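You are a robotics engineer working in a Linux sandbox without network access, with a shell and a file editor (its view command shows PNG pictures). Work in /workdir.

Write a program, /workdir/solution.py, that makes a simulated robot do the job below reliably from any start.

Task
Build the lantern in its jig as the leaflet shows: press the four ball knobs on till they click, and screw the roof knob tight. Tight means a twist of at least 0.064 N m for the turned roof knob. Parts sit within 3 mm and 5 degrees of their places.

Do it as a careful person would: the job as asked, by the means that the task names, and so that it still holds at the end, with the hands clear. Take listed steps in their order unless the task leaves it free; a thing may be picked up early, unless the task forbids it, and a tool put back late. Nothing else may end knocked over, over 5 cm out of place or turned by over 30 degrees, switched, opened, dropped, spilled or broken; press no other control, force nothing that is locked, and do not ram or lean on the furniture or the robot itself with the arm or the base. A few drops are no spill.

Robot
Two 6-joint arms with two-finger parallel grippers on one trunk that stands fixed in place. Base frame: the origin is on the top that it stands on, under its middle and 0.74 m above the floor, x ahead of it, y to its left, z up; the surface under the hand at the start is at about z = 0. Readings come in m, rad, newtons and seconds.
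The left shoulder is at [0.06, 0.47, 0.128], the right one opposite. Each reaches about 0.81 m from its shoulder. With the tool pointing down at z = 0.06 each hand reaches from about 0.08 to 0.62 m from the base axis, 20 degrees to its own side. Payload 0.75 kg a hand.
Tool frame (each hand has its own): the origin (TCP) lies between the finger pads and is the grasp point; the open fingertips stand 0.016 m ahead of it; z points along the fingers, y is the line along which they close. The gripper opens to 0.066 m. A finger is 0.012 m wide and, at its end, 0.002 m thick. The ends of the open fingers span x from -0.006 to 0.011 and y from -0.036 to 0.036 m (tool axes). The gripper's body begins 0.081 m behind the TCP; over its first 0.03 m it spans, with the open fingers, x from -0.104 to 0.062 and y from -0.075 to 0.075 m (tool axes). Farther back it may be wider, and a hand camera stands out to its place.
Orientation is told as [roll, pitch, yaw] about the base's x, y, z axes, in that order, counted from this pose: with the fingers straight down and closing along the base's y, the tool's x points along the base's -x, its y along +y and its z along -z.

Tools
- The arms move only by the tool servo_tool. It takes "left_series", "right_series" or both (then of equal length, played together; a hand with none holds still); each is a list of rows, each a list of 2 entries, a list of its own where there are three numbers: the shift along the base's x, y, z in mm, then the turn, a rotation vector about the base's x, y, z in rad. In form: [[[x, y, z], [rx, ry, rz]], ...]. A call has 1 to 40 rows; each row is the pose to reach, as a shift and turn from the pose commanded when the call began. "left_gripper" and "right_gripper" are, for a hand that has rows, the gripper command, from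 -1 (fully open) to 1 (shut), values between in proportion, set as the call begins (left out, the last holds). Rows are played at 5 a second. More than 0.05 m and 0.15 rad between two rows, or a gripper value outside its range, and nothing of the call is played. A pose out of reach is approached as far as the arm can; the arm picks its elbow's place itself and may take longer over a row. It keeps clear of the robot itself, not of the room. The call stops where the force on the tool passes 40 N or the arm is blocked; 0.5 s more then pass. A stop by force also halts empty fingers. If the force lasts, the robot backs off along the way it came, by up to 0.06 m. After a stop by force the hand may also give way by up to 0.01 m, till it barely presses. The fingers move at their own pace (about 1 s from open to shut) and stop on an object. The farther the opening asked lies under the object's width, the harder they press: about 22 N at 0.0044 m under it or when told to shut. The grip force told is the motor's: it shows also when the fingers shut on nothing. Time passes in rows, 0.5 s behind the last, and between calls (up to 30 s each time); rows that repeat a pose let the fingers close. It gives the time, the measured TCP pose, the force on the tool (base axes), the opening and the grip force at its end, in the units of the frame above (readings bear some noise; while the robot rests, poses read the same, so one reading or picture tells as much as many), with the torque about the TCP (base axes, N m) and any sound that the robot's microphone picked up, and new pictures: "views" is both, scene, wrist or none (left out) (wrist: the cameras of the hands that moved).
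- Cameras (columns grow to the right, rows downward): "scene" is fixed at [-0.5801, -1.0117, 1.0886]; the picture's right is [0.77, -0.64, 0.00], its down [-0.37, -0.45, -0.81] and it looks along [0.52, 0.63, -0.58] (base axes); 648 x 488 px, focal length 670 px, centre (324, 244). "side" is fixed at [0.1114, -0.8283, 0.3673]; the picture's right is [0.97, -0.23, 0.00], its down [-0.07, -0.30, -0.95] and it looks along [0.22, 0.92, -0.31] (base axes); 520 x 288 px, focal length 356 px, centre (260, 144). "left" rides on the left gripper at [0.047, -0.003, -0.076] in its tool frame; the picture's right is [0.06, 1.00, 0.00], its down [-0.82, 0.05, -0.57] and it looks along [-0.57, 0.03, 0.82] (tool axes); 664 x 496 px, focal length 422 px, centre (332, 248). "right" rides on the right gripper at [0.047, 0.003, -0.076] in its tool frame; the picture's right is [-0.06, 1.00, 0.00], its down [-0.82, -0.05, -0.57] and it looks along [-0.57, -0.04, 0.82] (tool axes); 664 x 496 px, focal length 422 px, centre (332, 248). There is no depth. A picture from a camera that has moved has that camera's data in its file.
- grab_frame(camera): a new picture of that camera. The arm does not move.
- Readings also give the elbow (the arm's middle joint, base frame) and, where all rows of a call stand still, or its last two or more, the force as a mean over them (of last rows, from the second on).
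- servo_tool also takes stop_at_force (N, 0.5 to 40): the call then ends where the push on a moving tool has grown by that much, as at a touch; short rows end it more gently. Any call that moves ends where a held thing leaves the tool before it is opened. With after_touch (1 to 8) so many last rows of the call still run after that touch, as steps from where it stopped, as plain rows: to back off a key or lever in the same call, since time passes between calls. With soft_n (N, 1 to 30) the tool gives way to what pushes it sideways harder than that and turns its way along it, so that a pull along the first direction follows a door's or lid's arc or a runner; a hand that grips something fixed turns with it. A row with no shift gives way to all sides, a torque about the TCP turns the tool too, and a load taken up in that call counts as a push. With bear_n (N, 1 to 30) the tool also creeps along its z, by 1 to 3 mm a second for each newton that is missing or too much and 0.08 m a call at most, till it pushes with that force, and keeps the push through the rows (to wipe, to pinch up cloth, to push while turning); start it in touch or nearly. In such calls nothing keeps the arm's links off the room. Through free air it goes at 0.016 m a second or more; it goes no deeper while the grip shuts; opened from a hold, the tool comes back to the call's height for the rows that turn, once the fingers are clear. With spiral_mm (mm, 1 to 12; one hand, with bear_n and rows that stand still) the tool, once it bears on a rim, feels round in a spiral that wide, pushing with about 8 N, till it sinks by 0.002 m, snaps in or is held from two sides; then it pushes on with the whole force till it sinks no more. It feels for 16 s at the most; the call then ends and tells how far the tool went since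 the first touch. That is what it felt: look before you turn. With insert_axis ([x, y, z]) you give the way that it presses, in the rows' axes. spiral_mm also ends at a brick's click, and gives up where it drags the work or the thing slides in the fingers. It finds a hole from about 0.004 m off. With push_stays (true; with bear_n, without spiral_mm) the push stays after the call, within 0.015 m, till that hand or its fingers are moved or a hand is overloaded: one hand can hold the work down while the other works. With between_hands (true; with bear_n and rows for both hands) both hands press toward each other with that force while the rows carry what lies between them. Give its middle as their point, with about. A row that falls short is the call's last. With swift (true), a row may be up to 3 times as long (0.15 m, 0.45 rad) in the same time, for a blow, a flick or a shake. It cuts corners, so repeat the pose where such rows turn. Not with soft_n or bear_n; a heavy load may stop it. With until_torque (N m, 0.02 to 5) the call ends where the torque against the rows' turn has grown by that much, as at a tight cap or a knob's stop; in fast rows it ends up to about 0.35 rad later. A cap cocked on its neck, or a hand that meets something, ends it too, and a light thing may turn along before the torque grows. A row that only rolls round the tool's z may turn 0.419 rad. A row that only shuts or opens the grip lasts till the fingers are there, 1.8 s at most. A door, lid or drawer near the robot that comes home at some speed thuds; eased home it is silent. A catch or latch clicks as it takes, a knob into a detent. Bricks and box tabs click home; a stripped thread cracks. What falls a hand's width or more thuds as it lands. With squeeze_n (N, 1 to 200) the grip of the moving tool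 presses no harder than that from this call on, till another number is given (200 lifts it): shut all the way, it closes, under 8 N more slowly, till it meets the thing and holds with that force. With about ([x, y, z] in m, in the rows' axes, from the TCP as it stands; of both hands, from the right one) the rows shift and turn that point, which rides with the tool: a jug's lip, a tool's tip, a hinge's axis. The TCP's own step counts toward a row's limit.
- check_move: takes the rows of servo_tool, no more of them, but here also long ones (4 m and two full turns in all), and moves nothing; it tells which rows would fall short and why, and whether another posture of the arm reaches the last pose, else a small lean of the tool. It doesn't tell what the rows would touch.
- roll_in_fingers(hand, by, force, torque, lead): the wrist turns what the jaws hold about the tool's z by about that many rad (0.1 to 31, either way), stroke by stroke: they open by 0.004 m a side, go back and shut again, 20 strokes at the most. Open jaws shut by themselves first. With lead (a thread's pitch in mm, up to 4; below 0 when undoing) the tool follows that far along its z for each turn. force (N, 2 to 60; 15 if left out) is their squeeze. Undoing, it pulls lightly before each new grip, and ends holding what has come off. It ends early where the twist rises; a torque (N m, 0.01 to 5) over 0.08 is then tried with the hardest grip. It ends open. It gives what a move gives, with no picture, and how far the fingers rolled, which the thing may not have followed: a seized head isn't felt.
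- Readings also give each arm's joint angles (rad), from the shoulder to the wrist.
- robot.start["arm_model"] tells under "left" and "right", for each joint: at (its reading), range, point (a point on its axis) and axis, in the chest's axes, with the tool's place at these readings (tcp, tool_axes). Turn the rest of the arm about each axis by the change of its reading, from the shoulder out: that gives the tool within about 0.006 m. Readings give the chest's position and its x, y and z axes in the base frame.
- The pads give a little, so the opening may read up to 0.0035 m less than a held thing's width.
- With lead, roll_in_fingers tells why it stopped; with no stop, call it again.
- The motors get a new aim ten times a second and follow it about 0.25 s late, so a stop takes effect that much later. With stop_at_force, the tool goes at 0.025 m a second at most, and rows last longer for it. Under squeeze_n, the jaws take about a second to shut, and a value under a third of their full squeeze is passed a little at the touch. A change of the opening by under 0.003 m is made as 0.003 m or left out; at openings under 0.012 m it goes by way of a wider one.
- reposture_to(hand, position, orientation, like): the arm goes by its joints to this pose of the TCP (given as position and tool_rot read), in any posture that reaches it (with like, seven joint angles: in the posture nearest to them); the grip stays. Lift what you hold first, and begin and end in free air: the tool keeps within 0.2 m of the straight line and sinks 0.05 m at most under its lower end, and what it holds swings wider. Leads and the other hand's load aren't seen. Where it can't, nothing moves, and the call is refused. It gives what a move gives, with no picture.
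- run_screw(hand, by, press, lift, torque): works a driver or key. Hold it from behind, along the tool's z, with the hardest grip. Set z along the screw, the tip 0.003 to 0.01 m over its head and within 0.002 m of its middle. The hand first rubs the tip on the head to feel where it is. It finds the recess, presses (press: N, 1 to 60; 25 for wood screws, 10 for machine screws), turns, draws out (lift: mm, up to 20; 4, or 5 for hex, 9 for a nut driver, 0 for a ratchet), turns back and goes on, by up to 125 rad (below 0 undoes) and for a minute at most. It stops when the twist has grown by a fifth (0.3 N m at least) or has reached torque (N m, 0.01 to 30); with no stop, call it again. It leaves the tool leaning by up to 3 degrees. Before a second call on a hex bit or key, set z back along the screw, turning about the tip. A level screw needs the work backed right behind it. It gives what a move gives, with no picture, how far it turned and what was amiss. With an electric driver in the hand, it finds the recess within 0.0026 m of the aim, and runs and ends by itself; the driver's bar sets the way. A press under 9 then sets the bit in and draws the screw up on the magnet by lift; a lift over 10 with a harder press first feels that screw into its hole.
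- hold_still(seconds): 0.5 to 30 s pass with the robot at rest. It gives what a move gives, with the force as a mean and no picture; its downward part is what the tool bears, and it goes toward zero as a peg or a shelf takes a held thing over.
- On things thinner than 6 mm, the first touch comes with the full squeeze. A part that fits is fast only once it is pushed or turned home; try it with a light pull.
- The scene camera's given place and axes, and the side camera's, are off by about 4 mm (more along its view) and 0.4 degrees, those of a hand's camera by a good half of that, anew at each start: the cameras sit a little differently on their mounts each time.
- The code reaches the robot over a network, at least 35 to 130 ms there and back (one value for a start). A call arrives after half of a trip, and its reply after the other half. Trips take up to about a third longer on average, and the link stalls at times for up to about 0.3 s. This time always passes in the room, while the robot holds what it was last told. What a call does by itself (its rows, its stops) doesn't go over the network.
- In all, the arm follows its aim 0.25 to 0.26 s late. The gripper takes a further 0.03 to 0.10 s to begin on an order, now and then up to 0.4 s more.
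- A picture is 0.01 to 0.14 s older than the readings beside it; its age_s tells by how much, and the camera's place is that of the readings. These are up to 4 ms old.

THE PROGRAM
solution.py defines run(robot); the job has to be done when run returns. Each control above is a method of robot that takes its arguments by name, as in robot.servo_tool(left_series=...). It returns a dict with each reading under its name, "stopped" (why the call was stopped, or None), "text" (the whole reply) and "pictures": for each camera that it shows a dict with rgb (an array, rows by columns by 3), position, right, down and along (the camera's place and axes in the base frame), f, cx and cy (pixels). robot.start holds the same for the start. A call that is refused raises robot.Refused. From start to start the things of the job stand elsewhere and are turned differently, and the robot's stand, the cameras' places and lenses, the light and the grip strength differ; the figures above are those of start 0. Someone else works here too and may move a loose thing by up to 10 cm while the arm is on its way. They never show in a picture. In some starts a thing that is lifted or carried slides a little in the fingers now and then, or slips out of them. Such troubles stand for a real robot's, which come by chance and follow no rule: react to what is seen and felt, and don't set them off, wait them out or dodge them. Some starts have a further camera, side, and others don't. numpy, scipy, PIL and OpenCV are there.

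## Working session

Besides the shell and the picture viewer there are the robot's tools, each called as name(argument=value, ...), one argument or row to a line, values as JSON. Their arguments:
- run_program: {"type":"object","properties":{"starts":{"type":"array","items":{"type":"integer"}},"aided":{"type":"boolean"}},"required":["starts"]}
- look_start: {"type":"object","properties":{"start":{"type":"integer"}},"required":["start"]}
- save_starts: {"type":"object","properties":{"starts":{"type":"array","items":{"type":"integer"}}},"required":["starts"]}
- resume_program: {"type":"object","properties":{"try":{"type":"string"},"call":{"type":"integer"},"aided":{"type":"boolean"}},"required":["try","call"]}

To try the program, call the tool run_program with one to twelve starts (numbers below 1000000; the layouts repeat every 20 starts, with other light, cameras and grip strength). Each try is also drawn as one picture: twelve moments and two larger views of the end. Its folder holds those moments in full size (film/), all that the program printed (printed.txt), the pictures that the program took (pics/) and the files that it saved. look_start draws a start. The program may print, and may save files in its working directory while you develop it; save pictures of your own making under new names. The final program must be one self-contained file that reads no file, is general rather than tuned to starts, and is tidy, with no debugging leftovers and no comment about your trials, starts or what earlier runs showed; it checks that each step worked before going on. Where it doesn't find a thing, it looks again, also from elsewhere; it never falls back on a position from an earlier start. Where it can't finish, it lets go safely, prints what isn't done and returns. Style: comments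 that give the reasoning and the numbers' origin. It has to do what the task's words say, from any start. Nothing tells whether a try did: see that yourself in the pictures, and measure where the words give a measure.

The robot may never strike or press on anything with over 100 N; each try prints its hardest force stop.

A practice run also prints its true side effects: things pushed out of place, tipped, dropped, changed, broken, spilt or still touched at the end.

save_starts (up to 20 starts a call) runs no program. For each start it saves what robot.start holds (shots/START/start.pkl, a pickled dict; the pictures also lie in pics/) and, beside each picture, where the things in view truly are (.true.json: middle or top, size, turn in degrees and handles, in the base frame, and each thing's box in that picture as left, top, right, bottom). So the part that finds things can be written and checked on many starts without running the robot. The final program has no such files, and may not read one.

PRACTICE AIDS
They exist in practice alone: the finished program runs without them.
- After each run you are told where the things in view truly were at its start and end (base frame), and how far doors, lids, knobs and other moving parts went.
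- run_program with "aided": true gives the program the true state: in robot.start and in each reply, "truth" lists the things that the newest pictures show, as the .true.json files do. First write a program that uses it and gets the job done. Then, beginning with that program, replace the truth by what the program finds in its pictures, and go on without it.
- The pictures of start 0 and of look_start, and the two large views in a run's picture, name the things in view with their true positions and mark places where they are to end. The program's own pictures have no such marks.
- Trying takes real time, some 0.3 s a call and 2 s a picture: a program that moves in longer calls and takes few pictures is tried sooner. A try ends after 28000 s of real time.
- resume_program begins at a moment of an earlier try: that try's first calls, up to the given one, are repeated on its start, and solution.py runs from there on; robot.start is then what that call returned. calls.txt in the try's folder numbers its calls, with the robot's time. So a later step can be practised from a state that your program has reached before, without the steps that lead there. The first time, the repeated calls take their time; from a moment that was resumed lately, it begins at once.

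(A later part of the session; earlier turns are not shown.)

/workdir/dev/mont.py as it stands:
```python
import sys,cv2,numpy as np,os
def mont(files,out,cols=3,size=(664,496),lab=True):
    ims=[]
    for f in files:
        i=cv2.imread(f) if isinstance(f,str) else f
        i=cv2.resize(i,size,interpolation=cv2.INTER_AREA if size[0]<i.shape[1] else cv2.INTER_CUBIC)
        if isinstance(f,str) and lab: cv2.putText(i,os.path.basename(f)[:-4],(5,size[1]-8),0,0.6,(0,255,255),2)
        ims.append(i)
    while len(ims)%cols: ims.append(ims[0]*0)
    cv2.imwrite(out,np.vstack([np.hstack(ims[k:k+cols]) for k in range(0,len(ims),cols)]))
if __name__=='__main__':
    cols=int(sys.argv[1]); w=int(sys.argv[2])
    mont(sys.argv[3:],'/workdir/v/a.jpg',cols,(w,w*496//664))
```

run_program(
  starts=[141,142,143,145,147,149,150,151,152,153,155,158],
  aided=true,
)

```text
start 141: the program ran to its end; ended at 1705 s after 799 calls; force stops 0; side effects: none; picture: runs/022_start141/film.png
truly, at the start (base frame, m): corner post middle [0.247, 0.165, 0.083], turned -90.0 degrees; cross panel middle [0.247, 0.285, 0.064], turned -90.0 degrees; corner post middle [0.309, 0.165, 0.083], turned -90.0 degrees; cross panel middle [0.309, 0.285, 0.064], turned -90.0 degrees; corner post middle [0.371, 0.165, 0.083], turned -90.0 degrees; cross panel middle [0.371, 0.285, 0.064], turned -90.0 degrees; corner post middle [0.433, 0.165, 0.083], turned -90.0 degrees; cross panel middle [0.433, 0.285, 0.064], turned -90.0 degrees; pillar candle middle [0.449, -0.138, 0.033], turned 87.0 degrees; square top frame middle [0.3, -0.19, 0.017], turned -90.0 degrees; tin roof middle [0.576, -0.295, 0.035], turned 27.0 degrees; ball knob middle [0.178, -0.058, 0.01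], turned 52.0 degrees; ball knob middle [0.443, -0.054, 0.01], turned -5.0 degrees; ball knob middle [0.422, -0.25, 0.01], turned -19.0 degrees; ball knob middle [0.161, -0.22, 0.01], turned 74.0 degrees; turned roof knob middle [0.122, 0.013, 0.022], turned -73.0 degrees
truly, at the end (base frame, m): corner post middle [0.376, -0.046, 0.089], turned -180.0 degrees; cross panel middle [0.264, 0.011, 0.085], turned -91.0 degrees; corner post middle [0.264, 0.066, 0.089], turned -90.0 degrees; cross panel middle [0.321, 0.066, 0.085], turned 0.0 degrees; corner post middle [0.376, 0.066, 0.089], turned -90.0 degrees; cross panel middle [0.376, 0.009, 0.085], turned -90.0 degrees; corner post middle [0.264, -0.046, 0.089], turned -90.0 degrees; cross panel middle [0.32, -0.046, 0.085], turned 0.0 degrees; pillar candle middle [0.32, 0.01, 0.052], turned 51.0 degrees; square top frame middle [0.32, 0.01, 0.151], turned 179.0 degrees; tin roof middle [0.32, 0.01, 0.183], turned 88.0 degrees; ball knob middle [0.376, 0.066, 0.166], turned 87.0 degrees; ball knob middle [0.376, -0.046, 0.166], turned -42.0 degrees; ball knob middle [0.264, 0.066, 0.166], turned 111.0 degrees; ball knob middle [0.264, -0.046, 0.166], turned -140.0 degrees; turned roof knob middle [0.32, 0.01, 0.23], turned -4.0 degrees
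Setback with the panel: it is 3.7 mm and 1 degrees off its place.
The lantern is built, and its roof knob is tight.

start 142: the program ran to its end; ended at 1810 s after 811 calls; force stops 0; side effects: none; picture: runs/022_start142/film.png
truly, at the start (base frame, m): corner post middle [0.247, 0.165, 0.083], turned -90.0 degrees; cross panel middle [0.247, 0.285, 0.064], turned -90.0 degrees; corner post middle [0.309, 0.165, 0.083], turned -90.0 degrees; cross panel middle [0.309, 0.285, 0.064], turned -90.0 degrees; corner post middle [0.371, 0.165, 0.083], turned -90.0 degrees; cross panel middle [0.371, 0.285, 0.064], turned -90.0 degrees; corner post middle [0.433, 0.165, 0.083], turned -90.0 degrees; cross panel middle [0.433, 0.285, 0.064], turned -90.0 degrees; pillar candle middle [0.502, -0.079, 0.033], turned -147.0 degrees; square top frame middle [0.3, -0.19, 0.017], turned -90.0 degrees; tin roof middle [0.481, -0.262, 0.035], turned 74.0 degrees; ball knob middle [0.337, -0.422, 0.01], turned -8.0 degrees; ball knob middle [0.211, 0.033, 0.01], turned 1.0 degrees; ball knob middle [0.175, -0.314, 0.01], turned 85.0 degrees; ball knob middle [0.096, -0.036, 0.01], turned -155.0 degrees; turned roof knob middle [0.517, 0.066, 0.022], turned 132.0 degrees
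truly, at the end (base frame, m): corner post middle [0.375, -0.046, 0.089], turned -91.0 degrees; cross panel middle [0.263, 0.01, 0.085], turned -90.0 degrees; corner post middle [0.264, 0.067, 0.089], turned -91.0 degrees; cross panel middle [0.32, 0.067, 0.085], turned 0.0 degrees; corner post middle [0.376, 0.066, 0.089], turned -91.0 degrees; cross panel middle [0.376, 0.009, 0.085], turned -91.0 degrees; corner post middle [0.263, -0.045, 0.089], turned -90.0 degrees; cross panel middle [0.319, -0.046, 0.085], turned 0.0 degrees; pillar candle middle [0.319, 0.009, 0.052], turned -130.0 degrees; square top frame middle [0.32, 0.01, 0.151], turned 179.0 degrees; tin roof middle [0.32, 0.01, 0.183], turned 90.0 degrees; ball knob middle [0.263, -0.045, 0.166], turned -175.0 degrees; ball knob middle [0.264, 0.067, 0.166], turned -35.0 degrees; ball knob middle [0.375, -0.046, 0.166], turned -133.0 degrees; ball knob middle [0.376, 0.066, 0.166], turned -66.0 degrees; turned roof knob middle [0.32, 0.01, 0.23], turned 149.0 degrees
The lantern is built, and its roof knob is tight.

start 143: the program ran to its end; ended at 1536 s after 702 calls; force stops 0; side effects: none; picture: runs/022_start143/film.png
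truly, at the start (base frame, m): corner post middle [0.247, 0.215, 0.083], turned -90.0 degrees; cross panel middle [0.247, 0.335, 0.064], turned -90.0 degrees; corner post middle [0.309, 0.215, 0.083], turned -90.0 degrees; cross panel middle [0.309, 0.335, 0.064], turned -90.0 degrees; corner post middle [0.371, 0.215, 0.083], turned -90.0 degrees; cross panel middle [0.371, 0.335, 0.064], turned -90.0 degrees; corner post middle [0.433, 0.215, 0.083], turned -90.0 degrees; cross panel middle [0.433, 0.335, 0.064], turned -90.0 degrees; pillar candle middle [0.553, 0.396, 0.033], turned 173.0 degrees; square top frame middle [0.3, -0.14, 0.017], turned -90.0 degrees; tin roof middle [0.442, -0.202, 0.035], turned -176.0 degrees; ball knob middle [0.408, -0.285, 0.01], turned 109.0 degrees; ball knob middle [0.145, -0.016, 0.01], turned -25.0 degrees; ball knob middle [0.191, -0.176, 0.01], turned -7.0 degrees; ball knob middle [0.119, -0.18, 0.01], turned 116.0 degrees; turned roof knob middle [0.173, -0.082, 0.022], turned 149.0 degrees
truly, at the end (base frame, m): corner post middle [0.376, 0.116, 0.089], turned 180.0 degrees; cross panel middle [0.264, 0.061, 0.085], turned 90.0 degrees; corner post middle [0.264, 0.116, 0.089], turned -90.0 degrees; cross panel middle [0.32, 0.117, 0.085], turned -1.0 degrees; corner post middle [0.264, 0.004, 0.089], turned -90.0 degrees; cross panel middle [0.376, 0.06, 0.085], turned -90.0 degrees; corner post middle [0.376, 0.004, 0.089], turned -91.0 degrees; cross panel middle [0.319, 0.004, 0.085], turned 0.0 degrees; pillar candle middle [0.32, 0.06, 0.052], turned 101.0 degrees; square top frame middle [0.32, 0.06, 0.151], turned -91.0 degrees; tin roof middle [0.32, 0.06, 0.183], turned 178.0 degrees; ball knob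 middle [0.264, 0.004, 0.166], turned 56.0 degrees; ball knob middle [0.264, 0.116, 0.166], turned 48.0 degrees; ball knob middle [0.376, 0.004, 0.166], turned -152.0 degrees; ball knob middle [0.376, 0.116, 0.166], turned 152.0 degrees; turned roof knob middle [0.32, 0.06, 0.23], turned 130.0 degrees
The lantern is built, and its roof knob is tight.

start 145: the program ran to its end; ended at 1572 s after 700 calls; force stops 0; side effects: none; picture: runs/022_start145/film.png
truly, at the start (base frame, m): corner post middle [0.197, 0.115, 0.083], turned -90.0 degrees; cross panel middle [0.197, 0.235, 0.064], turned -90.0 degrees; corner post middle [0.259, 0.115, 0.083], turned -90.0 degrees; cross panel middle [0.259, 0.235, 0.064], turned -90.0 degrees; corner post middle [0.321, 0.115, 0.083], turned -90.0 degrees; cross panel middle [0.321, 0.235, 0.064], turned -90.0 degrees; corner post middle [0.383, 0.115, 0.083], turned -90.0 degrees; cross panel middle [0.383, 0.235, 0.064], turned -90.0 degrees; pillar candle middle [0.079, -0.056, 0.033], turned -3.0 degrees; square top frame middle [0.25, -0.24, 0.017], turned -90.0 degrees; tin roof middle [0.517, -0.341, 0.035], turned 72.0 degrees; ball knob middle [0.13, -0.122, 0.01], turned 39.0 degrees; ball knob middle [0.175, -0.367, 0.01], turned -31.0 degrees; ball knob middle [0.446, -0.241, 0.01], turned 123.0 degrees; ball knob middle [0.385, -0.202, 0.01], turned 72.0 degrees; turned roof knob middle [0.439, -0.087, 0.022], turned -15.0 degrees
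truly, at the end (base frame, m): corner post middle [0.326, -0.097, 0.089], turned -90.0 degrees; cross panel middle [0.269, -0.097, 0.085], turned 180.0 degrees; corner post middle [0.214, -0.097, 0.089], turned -180.0 degrees; cross panel middle [0.214, -0.04, 0.085], turned -90.0 degrees; corner post middle [0.326, 0.015, 0.089], turned 180.0 degrees; cross panel middle [0.326, -0.041, 0.085], turned -90.0 degrees; corner post middle [0.214, 0.015, 0.089], turned -90.0 degrees; cross panel middle [0.27, 0.015, 0.085], turned 0.0 degrees; pillar candle middle [0.27, -0.041, 0.052], turned -163.0 degrees; square top frame middle [0.27, -0.041, 0.151], turned 180.0 degrees; tin roof middle [0.27, -0.041, 0.183], turned 88.0 degrees; ball knob middle [0.326, 0.015, 0.166], turned 39.0 degrees; ball knob middle [0.214, 0.015, 0.166], turned -140.0 degrees; ball knob middle [0.326, -0.097, 0.166], turned -112.0 degrees; ball knob middle [0.214, -0.097, 0.166], turned -162.0 degrees; turned roof knob middle [0.27, -0.041, 0.23], turned -53.0 degrees
The lantern is built, and its roof knob is tight.

start 147: the program ran to its end; ended at 2098 s after 941 calls; force stops 0; side effects: none; picture: runs/022_start147/film.png
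truly, at the start (base frame, m): corner post middle [0.247, 0.165, 0.083], turned -90.0 degrees; cross panel middle [0.247, 0.285, 0.064], turned -90.0 degrees; corner post middle [0.309, 0.165, 0.083], turned -90.0 degrees; cross panel middle [0.309, 0.285, 0.064], turned -90.0 degrees; corner post middle [0.371, 0.165, 0.083], turned -90.0 degrees; cross panel middle [0.371, 0.285, 0.064], turned -90.0 degrees; corner post middle [0.433, 0.165, 0.083], turned -90.0 degrees; cross panel middle [0.433, 0.285, 0.064], turned -90.0 degrees; pillar candle middle [0.598, 0.333, 0.033], turned -3.0 degrees; square top frame middle [0.3, -0.19, 0.017], turned -90.0 degrees; tin roof middle [0.454, -0.159, 0.035], turned -14.0 degrees; ball knob middle [0.504, -0.277, 0.01], turned 75.0 degrees; ball knob middle [0.429, -0.391, 0.01], turned 110.0 degrees; ball knob middle [0.053, -0.322, 0.01], turned -19.0 degrees; ball knob middle [0.289, -0.31, 0.01], turned -66.0 degrees; turned roof knob middle [0.434, -0.333, 0.022], turned 15.0 degrees
truly, at the end (base frame, m): corner post middle [0.375, -0.046, 0.089], turned 180.0 degrees; cross panel middle [0.263, 0.011, 0.085], turned -90.0 degrees; corner post middle [0.264, 0.067, 0.089], turned -90.0 degrees; cross panel middle [0.319, 0.067, 0.085], turned 0.0 degrees; corner post middle [0.376, 0.066, 0.089], turned -90.0 degrees; cross panel middle [0.376, 0.01, 0.085], turned -90.0 degrees; corner post middle [0.263, -0.045, 0.089], turned -90.0 degrees; cross panel middle [0.319, -0.045, 0.085], turned 0.0 degrees; pillar candle middle [0.32, 0.01, 0.052], turned -40.0 degrees; square top frame middle [0.319, 0.011, 0.151], turned 180.0 degrees; tin roof middle [0.319, 0.011, 0.183], turned 90.0 degrees; ball knob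 middle [0.263, -0.045, 0.166], turned 38.0 degrees; ball knob middle [0.375, -0.046, 0.166], turned 37.0 degrees; ball knob middle [0.264, 0.067, 0.166], turned 161.0 degrees; ball knob middle [0.376, 0.066, 0.166], turned 59.0 degrees; turned roof knob middle [0.319, 0.011, 0.23], turned 141.0 degrees
Setback with the post: the post is not seen in the fingers.
Setback with the post: the post is not seen in the fingers.
Setback with the post: the post is not seen in the fingers.
Setback with the post: the post is not seen in the fingers.
Setback: the post does not get into its place.
Setback with the frame: the right arm stopped: stopped in row 7 (right hand): the held thing left the tool; the commanded pose is now the measured one.
The lantern is built, and its roof knob is tight.

start 149: the program ran to its end; ended at 1690 s after 754 calls; force stops 0; side effects: none; picture: runs/022_start149/film.png
truly, at the start (base frame, m): corner post middle [0.247, 0.115, 0.083], turned -90.0 degrees; cross panel middle [0.247, 0.235, 0.064], turned -90.0 degrees; corner post middle [0.309, 0.115, 0.083], turned -90.0 degrees; cross panel middle [0.309, 0.235, 0.064], turned -90.0 degrees; corner post middle [0.371, 0.115, 0.083], turned -90.0 degrees; cross panel middle [0.371, 0.235, 0.064], turned -90.0 degrees; corner post middle [0.433, 0.115, 0.083], turned -90.0 degrees; cross panel middle [0.433, 0.235, 0.064], turned -90.0 degrees; pillar candle middle [0.501, -0.129, 0.033], turned -178.0 degrees; square top frame middle [0.3, -0.24, 0.017], turned -90.0 degrees; tin roof middle [0.54, -0.347, 0.035], turned -85.0 degrees; ball knob middle [0.467, -0.244, 0.01], turned -51.0 degrees; ball knob middle [0.336, -0.365, 0.01], turned -86.0 degrees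; ball knob middle [0.229, -0.376, 0.01], turned -46.0 degrees; ball knob middle [0.425, -0.374, 0.01], turned -132.0 degrees; turned roof knob middle [0.168, -0.092, 0.022], turned 5.0 degrees
truly, at the end (base frame, m): corner post middle [0.376, -0.096, 0.089], turned -90.0 degrees; cross panel middle [0.32, -0.096, 0.085], turned 179.0 degrees; corner post middle [0.264, -0.096, 0.089], turned 179.0 degrees; cross panel middle [0.264, -0.04, 0.085], turned -91.0 degrees; corner post middle [0.376, 0.016, 0.089], turned -90.0 degrees; cross panel middle [0.32, 0.016, 0.085], turned -1.0 degrees; corner post middle [0.264, 0.016, 0.089], turned 180.0 degrees; cross panel middle [0.376, -0.041, 0.085], turned -90.0 degrees; pillar candle middle [0.32, -0.041, 0.052], turned -160.0 degrees; square top frame middle [0.32, -0.04, 0.151], turned 180.0 degrees; tin roof middle [0.32, -0.04, 0.183], turned -92.0 degrees; ball knob middle [0.376, -0.096, 0.166], turned 57.0 degrees; ball knob middle [0.264, -0.096, 0.166], turned 93.0 degrees; ball knob middle [0.264, 0.016, 0.166], turned 158.0 degrees; ball knob middle [0.376, 0.016, 0.166], turned 173.0 degrees; turned roof knob middle [0.32, -0.04, 0.23], turned 40.0 degrees
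The lantern is built, and its roof knob is tight.

start 150: the program ran to its end; ended at 1764 s after 841 calls; force stops 0; side effects: none; picture: runs/022_start150/film.png
truly, at the start (base frame, m): corner post middle [0.247, 0.165, 0.083], turned -90.0 degrees; cross panel middle [0.247, 0.285, 0.064], turned -90.0 degrees; corner post middle [0.309, 0.165, 0.083], turned -90.0 degrees; cross panel middle [0.309, 0.285, 0.064], turned -90.0 degrees; corner post middle [0.371, 0.165, 0.083], turned -90.0 degrees; cross panel middle [0.371, 0.285, 0.064], turned -90.0 degrees; corner post middle [0.433, 0.165, 0.083], turned -90.0 degrees; cross panel middle [0.433, 0.285, 0.064], turned -90.0 degrees; pillar candle middle [0.47, 0.047, 0.033], turned 28.0 degrees; square top frame middle [0.3, -0.19, 0.017], turned -90.0 degrees; tin roof middle [0.458, -0.198, 0.035], turned -102.0 degrees; ball knob middle [0.4, -0.377, 0.01], turned 99.0 degrees; ball knob middle [0.49, -0.098, 0.01], turned -132.0 degrees; ball knob middle [0.32, -0.336, 0.01], turned -49.0 degrees; ball knob middle [0.156, -0.288, 0.01], turned -160.0 degrees; turned roof knob middle [0.59, -0.251, 0.022], turned 124.0 degrees
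truly, at the end (base frame, m): corner post middle [0.375, -0.046, 0.089], turned -90.0 degrees; cross panel middle [0.263, 0.011, 0.085], turned -90.0 degrees; corner post middle [0.264, 0.067, 0.089], turned -90.0 degrees; cross panel middle [0.32, 0.067, 0.085], turned -1.0 degrees; corner post middle [0.376, 0.066, 0.089], turned -91.0 degrees; cross panel middle [0.376, 0.01, 0.085], turned -90.0 degrees; corner post middle [0.263, -0.045, 0.089], turned -91.0 degrees; cross panel middle [0.319, -0.046, 0.085], turned -1.0 degrees; pillar candle middle [0.319, 0.011, 0.052], turned 9.0 degrees; square top frame middle [0.32, 0.01, 0.151], turned 179.0 degrees; tin roof middle [0.32, 0.01, 0.183], turned 0.0 degrees; ball knob middle [0.263, -0.045, 0.166], turned -99.0 degrees; ball knob middle [0.375, -0.046, 0.166], turned -96.0 degrees; ball knob middle [0.376, 0.066, 0.166], turned 76.0 degrees; ball knob middle [0.264, 0.067, 0.166], turned 73.0 degrees; turned roof knob middle [0.32, 0.01, 0.23], turned 106.0 degrees
Setback with the panel: it is 2.9 mm and 1 degrees off its place.
The lantern is built, and its roof knob is tight.

start 151: the program ran to its end; ended at 1720 s after 787 calls; force stops 0; side effects: none; picture: runs/022_start151/film.png
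truly, at the start (base frame, m): corner post middle [0.247, 0.165, 0.083], turned -90.0 degrees; cross panel middle [0.247, 0.285, 0.064], turned -90.0 degrees; corner post middle [0.309, 0.165, 0.083], turned -90.0 degrees; cross panel middle [0.309, 0.285, 0.064], turned -90.0 degrees; corner post middle [0.371, 0.165, 0.083], turned -90.0 degrees; cross panel middle [0.371, 0.285, 0.064], turned -90.0 degrees; corner post middle [0.433, 0.165, 0.083], turned -90.0 degrees; cross panel middle [0.433, 0.285, 0.064], turned -90.0 degrees; pillar candle middle [0.539, 0.261, 0.033], turned 35.0 degrees; square top frame middle [0.3, -0.19, 0.017], turned -90.0 degrees; tin roof middle [0.453, -0.154, 0.035], turned 156.0 degrees; ball knob middle [0.508, -0.245, 0.01], turned -110.0 degrees; ball knob middle [0.281, -0.333, 0.01], turned -119.0 degrees; ball knob middle [0.37, -0.326, 0.01], turned 21.0 degrees; ball knob middle [0.418, -0.318, 0.01], turned 80.0 degrees; turned roof knob middle [0.475, 0.096, 0.022], turned 84.0 degrees
truly, at the end (base frame, m): corner post middle [0.376, -0.047, 0.089], turned -90.0 degrees; cross panel middle [0.264, 0.01, 0.085], turned -91.0 degrees; corner post middle [0.264, 0.066, 0.089], turned -90.0 degrees; cross panel middle [0.32, 0.066, 0.085], turned -1.0 degrees; corner post middle [0.376, 0.065, 0.089], turned -90.0 degrees; cross panel middle [0.376, 0.009, 0.085], turned -90.0 degrees; corner post middle [0.264, -0.046, 0.089], turned -90.0 degrees; cross panel middle [0.319, -0.047, 0.085], turned 0.0 degrees; pillar candle middle [0.32, 0.009, 0.052], turned 17.0 degrees; square top frame middle [0.32, 0.01, 0.151], turned 179.0 degrees; tin roof middle [0.32, 0.01, 0.183], turned 178.0 degrees; ball knob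 middle [0.264, -0.046, 0.166], turned -127.0 degrees; ball knob middle [0.376, -0.047, 0.166], turned 151.0 degrees; ball knob middle [0.264, 0.066, 0.166], turned -33.0 degrees; ball knob middle [0.376, 0.065, 0.166], turned 28.0 degrees; turned roof knob middle [0.32, 0.01, 0.23], turned 118.0 degrees
Setback: the left arm stopped: stopped in row 10 (left hand): the held thing left the tool; the commanded pose is now the measured one.
The lantern is built, and its roof knob is tight.

start 152: the program ran to its end; ended at 1695 s after 761 calls; force stops 0; side effects: none; picture: runs/022_start152/film.png
truly, at the start (base frame, m): corner post middle [0.197, 0.265, 0.083], turned -90.0 degrees; cross panel middle [0.197, 0.385, 0.064], turned -90.0 degrees; corner post middle [0.259, 0.265, 0.083], turned -90.0 degrees; cross panel middle [0.259, 0.385, 0.064], turned -90.0 degrees; corner post middle [0.321, 0.265, 0.083], turned -90.0 degrees; cross panel middle [0.321, 0.385, 0.064], turned -90.0 degrees; corner post middle [0.383, 0.265, 0.083], turned -90.0 degrees; cross panel middle [0.383, 0.385, 0.064], turned -90.0 degrees; pillar candle middle [0.374, 0.518, 0.033], turned 51.0 degrees; square top frame middle [0.25, -0.09, 0.017], turned -90.0 degrees; tin roof middle [0.385, -0.278, 0.035], turned -161.0 degrees; ball knob middle [0.201, -0.256, 0.01], turned -18.0 degrees; ball knob middle [0.113, -0.044, 0.01], turned -123.0 degrees; ball knob middle [0.136, 0.032, 0.01], turned -90.0 degrees; ball knob middle [0.454, -0.067, 0.01], turned -29.0 degrees; turned roof knob middle [0.46, 0.117, 0.022], turned -141.0 degrees
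truly, at the end (base frame, m): corner post middle [0.326, 0.166, 0.089], turned 180.0 degrees; cross panel middle [0.27, 0.167, 0.085], turned 180.0 degrees; corner post middle [0.214, 0.167, 0.089], turned -180.0 degrees; cross panel middle [0.213, 0.111, 0.085], turned -90.0 degrees; corner post middle [0.214, 0.055, 0.089], turned -90.0 degrees; cross panel middle [0.326, 0.11, 0.085], turned -90.0 degrees; corner post middle [0.326, 0.054, 0.089], turned -91.0 degrees; cross panel middle [0.269, 0.054, 0.085], turned 0.0 degrees; pillar candle middle [0.27, 0.11, 0.052], turned 177.0 degrees; square top frame middle [0.27, 0.111, 0.151], turned -90.0 degrees; tin roof middle [0.27, 0.111, 0.183], turned 0.0 degrees; ball knob middle [0.326, 0.054, 0.166], turned 73.0 degrees; ball knob middle [0.326, 0.166, 0.166], turned -123.0 degrees; ball knob middle [0.214, 0.167, 0.166], turned -54.0 degrees; ball knob middle [0.214, 0.055, 0.166], turned 27.0 degrees; turned roof knob middle [0.27, 0.111, 0.23], turned -123.0 degrees
The lantern is built, and its roof knob is tight.

start 153: the program ran to its end; ended at 1728 s after 788 calls; force stops 0; side effects: none; picture: runs/022_start153/film.png
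truly, at the start (base frame, m): corner post middle [0.247, 0.115, 0.083], turned -90.0 degrees; cross panel middle [0.247, 0.235, 0.064], turned -90.0 degrees; corner post middle [0.309, 0.115, 0.083], turned -90.0 degrees; cross panel middle [0.309, 0.235, 0.064], turned -90.0 degrees; corner post middle [0.371, 0.115, 0.083], turned -90.0 degrees; cross panel middle [0.371, 0.235, 0.064], turned -90.0 degrees; corner post middle [0.433, 0.115, 0.083], turned -90.0 degrees; cross panel middle [0.433, 0.235, 0.064], turned -90.0 degrees; pillar candle middle [0.499, 0.048, 0.033], turned -81.0 degrees; square top frame middle [0.3, -0.24, 0.017], turned -90.0 degrees; tin roof middle [0.536, -0.371, 0.035], turned 81.0 degrees; ball knob middle [0.179, -0.27, 0.01], turned -117.0 degrees; ball knob middle [0.089, -0.262, 0.01], turned 54.0 degrees; ball knob middle [0.52, -0.258, 0.01], turned -91.0 degrees; ball knob middle [0.485, -0.13, 0.01], turned 121.0 degrees; turned roof knob middle [0.185, -0.133, 0.022], turned 129.0 degrees
truly, at the end (base frame, m): corner post middle [0.376, -0.096, 0.089], turned -90.0 degrees; cross panel middle [0.319, -0.096, 0.085], turned 180.0 degrees; corner post middle [0.264, -0.096, 0.089], turned 180.0 degrees; cross panel middle [0.264, -0.04, 0.085], turned -90.0 degrees; corner post middle [0.376, 0.016, 0.089], turned -90.0 degrees; cross panel middle [0.32, 0.016, 0.085], turned 0.0 degrees; corner post middle [0.264, 0.016, 0.089], turned 180.0 degrees; cross panel middle [0.376, -0.041, 0.085], turned -90.0 degrees; pillar candle middle [0.32, -0.04, 0.052], turned -134.0 degrees; square top frame middle [0.32, -0.04, 0.151], turned 179.0 degrees; tin roof middle [0.32, -0.04, 0.183], turned 88.0 degrees; ball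 knob middle [0.264, 0.016, 0.166], turned 63.0 degrees; ball knob middle [0.376, 0.016, 0.166], turned 163.0 degrees; ball knob middle [0.376, -0.096, 0.166], turned -1.0 degrees; ball knob middle [0.264, -0.096, 0.166], turned 157.0 degrees; turned roof knob middle [0.32, -0.04, 0.23], turned -179.0 degrees
The lantern is built, and its roof knob is tight.

start 155: the program ran to its end; ended at 1656 s after 753 calls; force stops 0; side effects: none; picture: runs/022_start155/film.png
truly, at the start (base frame, m): corner post middle [0.247, 0.215, 0.083], turned -90.0 degrees; cross panel middle [0.247, 0.335, 0.064], turned -90.0 degrees; corner post middle [0.309, 0.215, 0.083], turned -90.0 degrees; cross panel middle [0.309, 0.335, 0.064], turned -90.0 degrees; corner post middle [0.371, 0.215, 0.083], turned -90.0 degrees; cross panel middle [0.371, 0.335, 0.064], turned -90.0 degrees; corner post middle [0.433, 0.215, 0.083], turned -90.0 degrees; cross panel middle [0.433, 0.335, 0.064], turned -90.0 degrees; pillar candle middle [0.507, -0.034, 0.033], turned -78.0 degrees; square top frame middle [0.3, -0.14, 0.017], turned -90.0 degrees; tin roof middle [0.47, -0.211, 0.035], turned -80.0 degrees; ball knob middle [0.183, 0.09, 0.01], turned 145.0 degrees; ball knob middle [0.391, -0.299, 0.01], turned 134.0 degrees; ball knob middle [0.431, -0.052, 0.01], turned -54.0 degrees; ball knob middle [0.273, -0.376, 0.01], turned 101.0 degrees; turned roof knob middle [0.467, 0.119, 0.022], turned 108.0 degrees
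truly, at the end (base frame, m): corner post middle [0.375, 0.004, 0.089], turned 179.0 degrees; cross panel middle [0.263, 0.06, 0.085], turned -90.0 degrees; corner post middle [0.264, 0.117, 0.089], turned -90.0 degrees; cross panel middle [0.32, 0.117, 0.085], turned 0.0 degrees; corner post middle [0.376, 0.116, 0.089], turned -90.0 degrees; cross panel middle [0.376, 0.059, 0.085], turned -90.0 degrees; corner post middle [0.263, 0.004, 0.089], turned -90.0 degrees; cross panel middle [0.319, 0.004, 0.085], turned 0.0 degrees; pillar candle middle [0.319, 0.06, 0.052], turned -43.0 degrees; square top frame middle [0.319, 0.06, 0.151], turned -90.0 degrees; tin roof middle [0.32, 0.06, 0.183], turned -90.0 degrees; ball knob middle [0.264, 0.117, 0.166], turned -99.0 degrees; ball knob middle [0.263, 0.004, 0.166], turned -90.0 degrees; ball knob middle [0.375, 0.004, 0.166], turned -117.0 degrees; turned roof knob middle [0.32, 0.06, 0.23], turned 162.0 degrees; turned pillar middle [0.385, -0.507, 0.082], turned -90.0 degrees
The lantern is built, and its roof knob is tight.

start 158: the program ran to its end; ended at 1766 s after 767 calls; force stops 0; side effects: none; picture: runs/022_start158/film.png
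truly, at the start (base frame, m): corner post middle [0.247, 0.165, 0.083], turned -90.0 degrees; cross panel middle [0.247, 0.285, 0.064], turned -90.0 degrees; corner post middle [0.309, 0.165, 0.083], turned -90.0 degrees; cross panel middle [0.309, 0.285, 0.064], turned -90.0 degrees; corner post middle [0.371, 0.165, 0.083], turned -90.0 degrees; cross panel middle [0.371, 0.285, 0.064], turned -90.0 degrees; corner post middle [0.433, 0.165, 0.083], turned -90.0 degrees; cross panel middle [0.433, 0.285, 0.064], turned -90.0 degrees; pillar candle middle [0.169, 0.017, 0.033], turned 4.0 degrees; square top frame middle [0.3, -0.19, 0.017], turned -90.0 degrees; tin roof middle [0.504, -0.236, 0.035], turned -12.0 degrees; ball knob middle [0.342, -0.316, 0.01], turned -79.0 degrees; ball knob middle [0.104, -0.24, 0.01], turned -152.0 degrees; ball knob middle [0.397, -0.412, 0.01], turned -11.0 degrees; ball knob middle [0.273, -0.427, 0.01], turned -165.0 degrees; turned roof knob middle [0.471, 0.05, 0.022], turned 62.0 degrees
truly, at the end (base frame, m): corner post middle [0.375, -0.046, 0.089], turned -90.0 degrees; cross panel middle [0.263, 0.01, 0.085], turned -90.0 degrees; corner post middle [0.264, 0.067, 0.089], turned -90.0 degrees; cross panel middle [0.32, 0.067, 0.085], turned 0.0 degrees; corner post middle [0.376, 0.067, 0.089], turned -90.0 degrees; cross panel middle [0.319, -0.045, 0.085], turned -1.0 degrees; corner post middle [0.263, -0.045, 0.089], turned -90.0 degrees; cross panel middle [0.376, 0.01, 0.085], turned -91.0 degrees; pillar candle middle [0.319, 0.011, 0.052], turned 62.0 degrees; square top frame middle [0.32, 0.01, 0.151], turned 180.0 degrees; tin roof middle [0.319, 0.011, 0.183], turned 0.0 degrees; ball knob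 middle [0.376, 0.067, 0.166], turned 46.0 degrees; ball knob middle [0.375, -0.046, 0.166], turned 61.0 degrees; ball knob middle [0.263, -0.045, 0.166], turned 169.0 degrees; ball knob middle [0.264, 0.067, 0.166], turned 51.0 degrees; turned roof knob middle [0.319, 0.011, 0.23], turned 116.0 degrees
The lantern is built, and its roof knob is tight.
```

```bash
cd /workdir; for d in runs/022*; do echo "== $d"; grep -E "STROKE h" $d/log.txt | grep -E "to -20 |h 0\.[0-4]|h -0" | sed -E 's/\[[^]]*\] \[[^]]*\] //; s/STROKE //' | awk '{$1=$1};1' | cut -d' ' -f2- | tr '\n' ';' | sed 's/twist //g; s/to //g; s/\.0,//g; s/\.0\]/]/g'; echo; done
```

```text
== runs/022_start141
h 0.40 -32 w 27.5 0.003 [180 88 52];h 0.04 -20 w 27.2 -0.056 [179 88 14];h -0.08 -20 w 26.9 0.217 [179 87 -5];h -0.18 -20 w 27.0 0.179 [179 87 -5];h -0.06 -20 w 26.9 0.066 [178 87 -5];
== runs/022_start142
h 0.33 -10 w 27.5 0.153 [179 88 165];h -0.01 -20 w 26.8 0.074 [178 87 146];h -0.04 -20 w 26.8 0.086 [178 87 146];h -0.04 -20 w 26.8 0.090 [178 86 145];h -0.08 -20 w 26.8 0.085 [178 86 145];
== runs/022_start143
h 0.13 -20 w 27.2 0.141 [-91 177 136];h 0.03 -20 w 27.2 0.133 [-92 177 128];h 0.03 -20 w 27.2 0.205 [-92 177 128];h 0.03 -20 w 27.2 0.225 [-92 177 128];
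== runs/022_start145
h 0.10 -20 w 27.2 0.172 [178 87 -54];h -0.01 -20 w 27.2 0.165 [179 87 -54];h 0.03 -20 w 27.2 0.145 [178 87 -54];h 0.03 -20 w 27.0 0.189 [178 87 -54];
== runs/022_start147
h 0.16 53 w 27.4 -0.003 [180 90 155];h 0.03 -20 w 27.1 0.157 [178 87 138];h -0.01 -20 w 27.1 0.087 [178 87 138];h 0.02 -20 w 27.1 0.075 [178 87 138];h 0.02 -20 w 27.1 -0.004 [178 87 138];
== runs/022_start149
h 0.19 53 w 27.3 0.077 [180 -91 66];h 0.09 -20 w 27.3 0.111 [179 -92 39];h 0.03 -20 w 27.3 0.068 [179 -93 39];h 0.02 -20 w 27.3 0.192 [179 -93 39];h 0.03 -20 w 27.3 0.084 [179 -93 39];
== runs/022_start150
h 0.21 34 w 27.6 0.038 [179 -3 114];h 0.07 -20 w 27.2 0.059 [178 -3 103];h -0.01 -20 w 27.2 0.010 [178 -3 102];h 0.04 -20 w 27.2 0.061 [177 -4 102];h 0.03 -20 w 27.2 0.030 [177 -4 101];
== runs/022_start151
h 0.02 -20 w 27.0 0.080 [179 177 117];h 0.02 -20 w 27.0 0.118 [178 177 117];h 0.01 -20 w 27.0 0.082 [178 177 117];h -0.03 -20 w 26.7 0.164 [178 177 117];
== runs/022_start152
h 0.26 79 w 27.2 0.061 [-90 -1 -23];h 0.32 -20 w 27.0 -0.006 [-90 -1 -62];h 0.19 -20 w 27.2 -0.020 [-90 -2 -102];h 0.13 -20 w 27.0 0.114 [-91 -2 -125];h 0.06 -20 w 27.0 0.096 [-92 -3 -125];h 0.05 -20 w 27.0 0.110 [-92 -3 -125];
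== runs/022_start153
h 0.36 -3 w 27.5 0.060 [179 89 -132];h -0.01 -20 w 27.3 0.053 [179 88 -171];h -0.10 -20 w 27.0 0.191 [178 87 180];h -0.12 -20 w 27.0 0.285 [178 87 180];h -0.08 -20 w 27.0 0.255 [178 87 180];
== runs/022_start155
h 0.20 -20 w 27.2 0.166 [-92 -93 159];h 0.23 -20 w 27.2 0.172 [-92 -93 159];h 0.11 -20 w 27.2 0.155 [-92 -94 158];h 0.09 -20 w 27.2 0.203 [-92 -94 158];
== runs/022_start158
h 0.49 -65 w 27.4 0.007 [180 -1 135];h 0.05 -20 w 27.0 0.165 [179 -2 114];h -0.03 -20 w 27.0 0.064 [179 -2 113];h -0.06 -20 w 27.0 -0.022 [179 -3 113];h -0.04 -20 w 27.0 -0.016 [178 -3 113];h -0.07 -20 w 27.0 0.034 [178 -3 113];h -0.01 -20 w 27.0 0.067 [178 -3 113];
```

```bash
cd /workdir; grep -n "MISHAP" runs/022_start147/log.txt | head -3; n=$(grep -n "MISHAP" runs/022_start147/log.txt | head -1 | cut -d: -f1); sed -n "$((n-14)),$((n+42))p" runs/022_start147/log.txt | cut -c1-170
```

```text
77:124/291 MISHAP the post is not seen in the fingers
83:143/346 MISHAP the post is not seen in the fingers
89:161/394 MISHAP the post is not seen in the fingers
96/216   locate post [81] [99, 161] marks [81, 82] by [ 0.1  0.3  0.2  0.0 -0.1 -0.1]
96/216 PLACED post [ 0.1  0.6  0.2  0.0 -0.1 -0.1]
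96/216 CHECKPOINT 4 cpu 23
96/216 FETCH post left lean 25 cost 0.6 [ 0.0  0.0 94.0] [428.4 166.5] [259.5 -44.9]
99/225   locate post [88] [100] marks [80] by [-0.1 -0.0  0.1 -0.1  0.1  0.1]
100/228   settle 0 [ 0.1  1.9 -1.1  0.1  0.3  0.1]
102/230   locate post [72] [104] marks [76] by [-0.1 -0.1  0.0 -0.1 -0.0  0.0]
103/232   settle 1 [-0.2 -0.0 -0.7 -0.1  0.3  0.1]
104/234   gripped 21.5 [ 0.2 -0.9  1.0 -0.1 -0.3 -0.1]
111/254   measure post [41 41 44] [140, 102] marks [82, 91] by [0.0 0.0 0.0 0.0 0.0 0.0] hand [0.0 0.0 0.0 0.0 0.0 0.0]
115/265   measure post [41 40 48] [153, 103] marks [79, 90] by [0.0 0.0 0.0 0.0 0.0 0.0] hand [0.0 0.0 0.0 0.0 0.0 0.0]
117/271   measure post [38 39 41] [63, 101] marks [78, 89] by [0.0 0.0 0.0 0.0 0.0 0.0] hand [0.0 0.0 0.0 0.0 0.0 0.0]
120/278   measure post [39 39 38] [94, 102] marks [83, 91] by [0.0 0.0 0.0 0.0 0.0 0.0] hand [0.0 0.0 0.0 0.0 0.0 0.0]
124/291   measure post [40 40 35] [79, 103] marks [78, 83] by [0.0 0.0 0.0 0.0 0.0 0.0] hand [0.0 0.0 0.0 0.0 0.0 0.0]
124/291 MISHAP the post is not seen in the fingers
128/297   measure post [39 40 37] [82, 103] marks [78, 85] by [0.0 0.0 0.0 0.0 0.0 0.0] hand [0.0 0.0 0.0 0.0 0.0 0.0]
132/312   measure post [43 42 40] [124, 103] marks [78, 91] by [0.0 0.0 0.0 0.0 0.0 0.0] hand [0.0 0.0 0.0 0.0 0.0 0.0]
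137/324   measure post [41 42 48] [80, 102] marks [80, 89] by [0.0 0.0 0.0 0.0 0.0 0.0] hand [0.0 0.0 0.0 0.0 0.0 0.0]
141/340   measure post [36 36 45] [59, 103] marks [80, 89] by [0.0 0.0 0.0 0.0 0.0 0.0] hand [0.0 0.0 0.0 0.0 0.0 0.0]
143/346   measure post [40 40 47] [152, 102] marks [82, 90] by [0.0 0.0 0.0 0.0 0.0 0.0] hand [0.0 0.0 0.0 0.0 0.0 0.0]
143/346 MISHAP the post is not seen in the fingers
147/353   measure post [39 39 47] [152, 102] marks [84, 92] by [0.0 0.0 0.0 0.0 0.0 0.0] hand [0.0 0.0 0.0 0.0 0.0 0.0]
152/366   measure post [43 43 45] [101, 103] marks [75, 87] by [0.0 0.0 0.0 0.0 0.0 0.0] hand [0.0 0.0 0.0 0.0 0.0 0.0]
156/377   measure post [37 37 37] [71, 101] marks [81, 90] by [0.0 0.0 0.0 0.0 0.0 0.0] hand [0.0 0.0 0.0 0.0 0.0 0.0]
158/385   measure post [40 41 48] [83, 102] marks [80, 89] by [0.0 0.0 0.0 0.0 0.0 0.0] hand [0.0 0.0 0.0 0.0 0.0 0.0]
161/394   measure post [38 37 41] [144, 103] marks [78, 89] by [0.0 0.0 0.0 0.0 0.0 0.0] hand [0.0 0.0 0.0 0.0 0.0 0.0]
161/394 MISHAP the post is not seen in the fingers
165/400   measure post [40 40 41] [147, 102] marks [78, 89] by [0.0 0.0 0.0 0.0 0.0 0.0] hand [0.0 0.0 0.0 0.0 0.0 0.0]
170/415   measure post [39 39 36] [104, 102] marks [84, 89] by [0.0 0.0 0.0 0.0 0.0 0.0] hand [0.0 0.0 0.0 0.0 0.0 0.0]
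172/422   measure post [33 35 49] [80, 90] marks [82, 90] by [0.0 0.0 0.0 0.0 0.0 0.0] hand [0.0 0.0 0.0 0.0 0.0 0.0]
178/439   measure post [38 38 47] [79, 102] marks [79, 87] by [0.0 0.0 0.0 0.0 0.0 0.0] hand [0.0 0.0 0.0 0.0 0.0 0.0]
182/449   measure post [43 43 41] [100, 102] marks [82, 91] by [0.0 0.0 0.0 0.0 0.0 0.0] hand [0.0 0.0 0.0 0.0 0.0 0.0]
182/449 MISHAP the post is not seen in the fingers
184/452 FAIL the post does not get into its place
197/471   settle 10 [-0.5  0.1 -1.9  0.6 -0.0  0.1]
203/486 CHECKPOINT 4 cpu 59
203/486 FETCH post left lean 25 cost 0.6 [ 0.0  0.0 94.0] [431.0 160.4] [259.4 -44.5]
205/491   locate post [36] [100] marks [77] by [0.0 0.0 0.0 0.0 0.0 0.0]
205/491 SEARCH post
207/495   locate post [49 50 79] [176] marks [81] by [ -2.2   4.0 -13.2   0.4   1.3   4.8]
207/495 FETCH post left lean 25 cost 0.6 [ 0.0  0.0 94.0] [428.8 164.4] [259.4 -44.5]
209/498   locate post [90] [100] marks [79] by [ 0.1  0.4  0.0  0.3 -0.2 -0.1]
210/501   settle 0 [ 0.5  0.2 -2.0  0.2  0.3  0.2]
212/503   locate post [73] [104] marks [75] by [ 0.2  0.2 -0.0  0.1 -0.1 -0.2]
214/506   settle 2 [ 0.8  0.4 -0.7 -0.1  0.2  0.1]
215/508   gripped 21.5 [-0.9 -0.4  0.9 -0.0 -0.2 -0.3]
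221/523   measure post [80 79 80] [101, 102] marks [80, 91] by [ 0.4  1.3 -0.1  0.6 -0.2  0.2] hand [ 0.3  0.0 -0.2 -0.3  0.6 -0.1]
222/525   settle 1 [ 0.5 -0.0 -1.1 -0.4 -0.2  0.0]
227/538   measure post [74 74 74] [89, 102] marks [80, 88] by [ 0.1 -0.2 -0.0  0.1 -0.0 -0.1] hand [ 0.2  0.0 -0.1 -0.2  0.6 -0.0]
230/542   settle 3 [-0.1 -0.4 -0.1 -0.0 -0.0 -0.3]
231/543   peck 4.0 [-0.2 -0.1  1.0] [ 0.4  4.5  0.8 -2.6 -1.0  0.9]
232/544   peck 7.0 [ 0.1  0.3 -2.9] [-0.1 10.6  2.8 -0.1 -5.1 -1.2]
233/545   peck 10.0 [ 0.1  0.2 -6.1] [ 1.4 19.0 -1.3 -4.9 -2.1 11.5]
234/546   peck 13.0 [ 0.1  0.8 -8.9] [ 0.1 21.9  2.3 -1.1 -6.6  5.0]
235/547   measure post [75 75 74] [75, 102] marks [79, 80] by [ 0.1 -0.3  0.0 -0.2 -0.0  0.0] hand [ 0.1  0.0 -0.0 -0.3  0.5 -0.1]
235/547   gaps [ 0.3  0.1 -8.9]
236/548   stage [ 0.3 -0.3  0.3 -0.1  0.0 -0.3]
```

```bash
cd /workdir; export OMP_NUM_THREADS=1; d=runs/022_start147/o; python3 dev/mont.py 3 600 $d/0111_l* $d/0111_r* $d/0115_r* $d/0132_r* $d/0205* $d/0207*; grep -n "def seek" -A42 src/c_vision.py
```

```text
250:    def seek(self, body, doubts, least=0.5):
251-        """Finds a body that may have moved by any of these spreads. A wider one finds more edges
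252-        by chance, so it has to explain the pictures clearly better. The body must not be part of
253-        the fit yet."""
254-        belief, tries = self.belief, []
255-        start = belief.x, belief.P, self.P, self.outlines
256-        for doubt in doubts:
257-            extra = np.zeros_like(self.P)
258-            extra[body.slot, body.slot] = np.diag(doubt**2)
259-            belief.x, belief.P, self.P, self.outlines = start[0], start[1] + extra, start[2] + extra, start[3][:]
260-            outlines = self.add([(view, body) for view in self.views], least)
261-            tries.append((agreement(outlines), outlines, (belief.x, belief.P, self.P, self.outlines)))
262-            if tries[-1][0] > 0.88:
263-                break
264-        best = np.argmax([score - 0.06 * k + (score >= least) for k, (score, _, _) in enumerate(tries)])
265-        score, self.sought, state = tries[best]
266-        self.scores = np.array([t[0] for t in tries]) * 100  #dev
267-        belief.x, belief.P, self.P, self.outlines = state if score >= least else start
268-        for outline in self.outlines:
269-            outline.predict()
270-        return score >= least
271-
272-    def trace(self, pairs):
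273-        outlines = [o for o in (Outline(view, body, self.hidden) for view, body in pairs) if len(o) > 3]
274-        for outline in outlines:
275-            outline.predict()
276-        return outlines
277-
278-    def solve(self, outlines, tolerance, fresh=()):
279-        """One Gauss-Newton step of the Kalman update; points that miss by much count little."""
280-        belief = self.belief
281-        information, pull = np.zeros_like(self.P), np.zeros_like(self.x)
282-        for o in outlines:
283-            weight = o.trust / self.PIXEL_ERROR**2 / (1 if o in fresh else 1 + (o.misses / tolerance)**2)**2
284-            information += o.motion.T @ (o.lever.T * weight @ o.lever) @ o.motion
285-            pull += o.motion.T @ (o.lever.T @ (weight * o.misses))
286-        P = np.linalg.solve(np.eye(len(pull)) + self.P @ information, self.P)
287-        belief.x, belief.P = self.x + P @ (pull + information @ (belief.x - self.x)), (P + P.T) / 2
288-        for outline in outlines:
289-            outline.predict()
290-
291-    def add(self, pairs, least):
292-        """Finds these bodies in these views, as far away as the belief allows. Keeps the result
```

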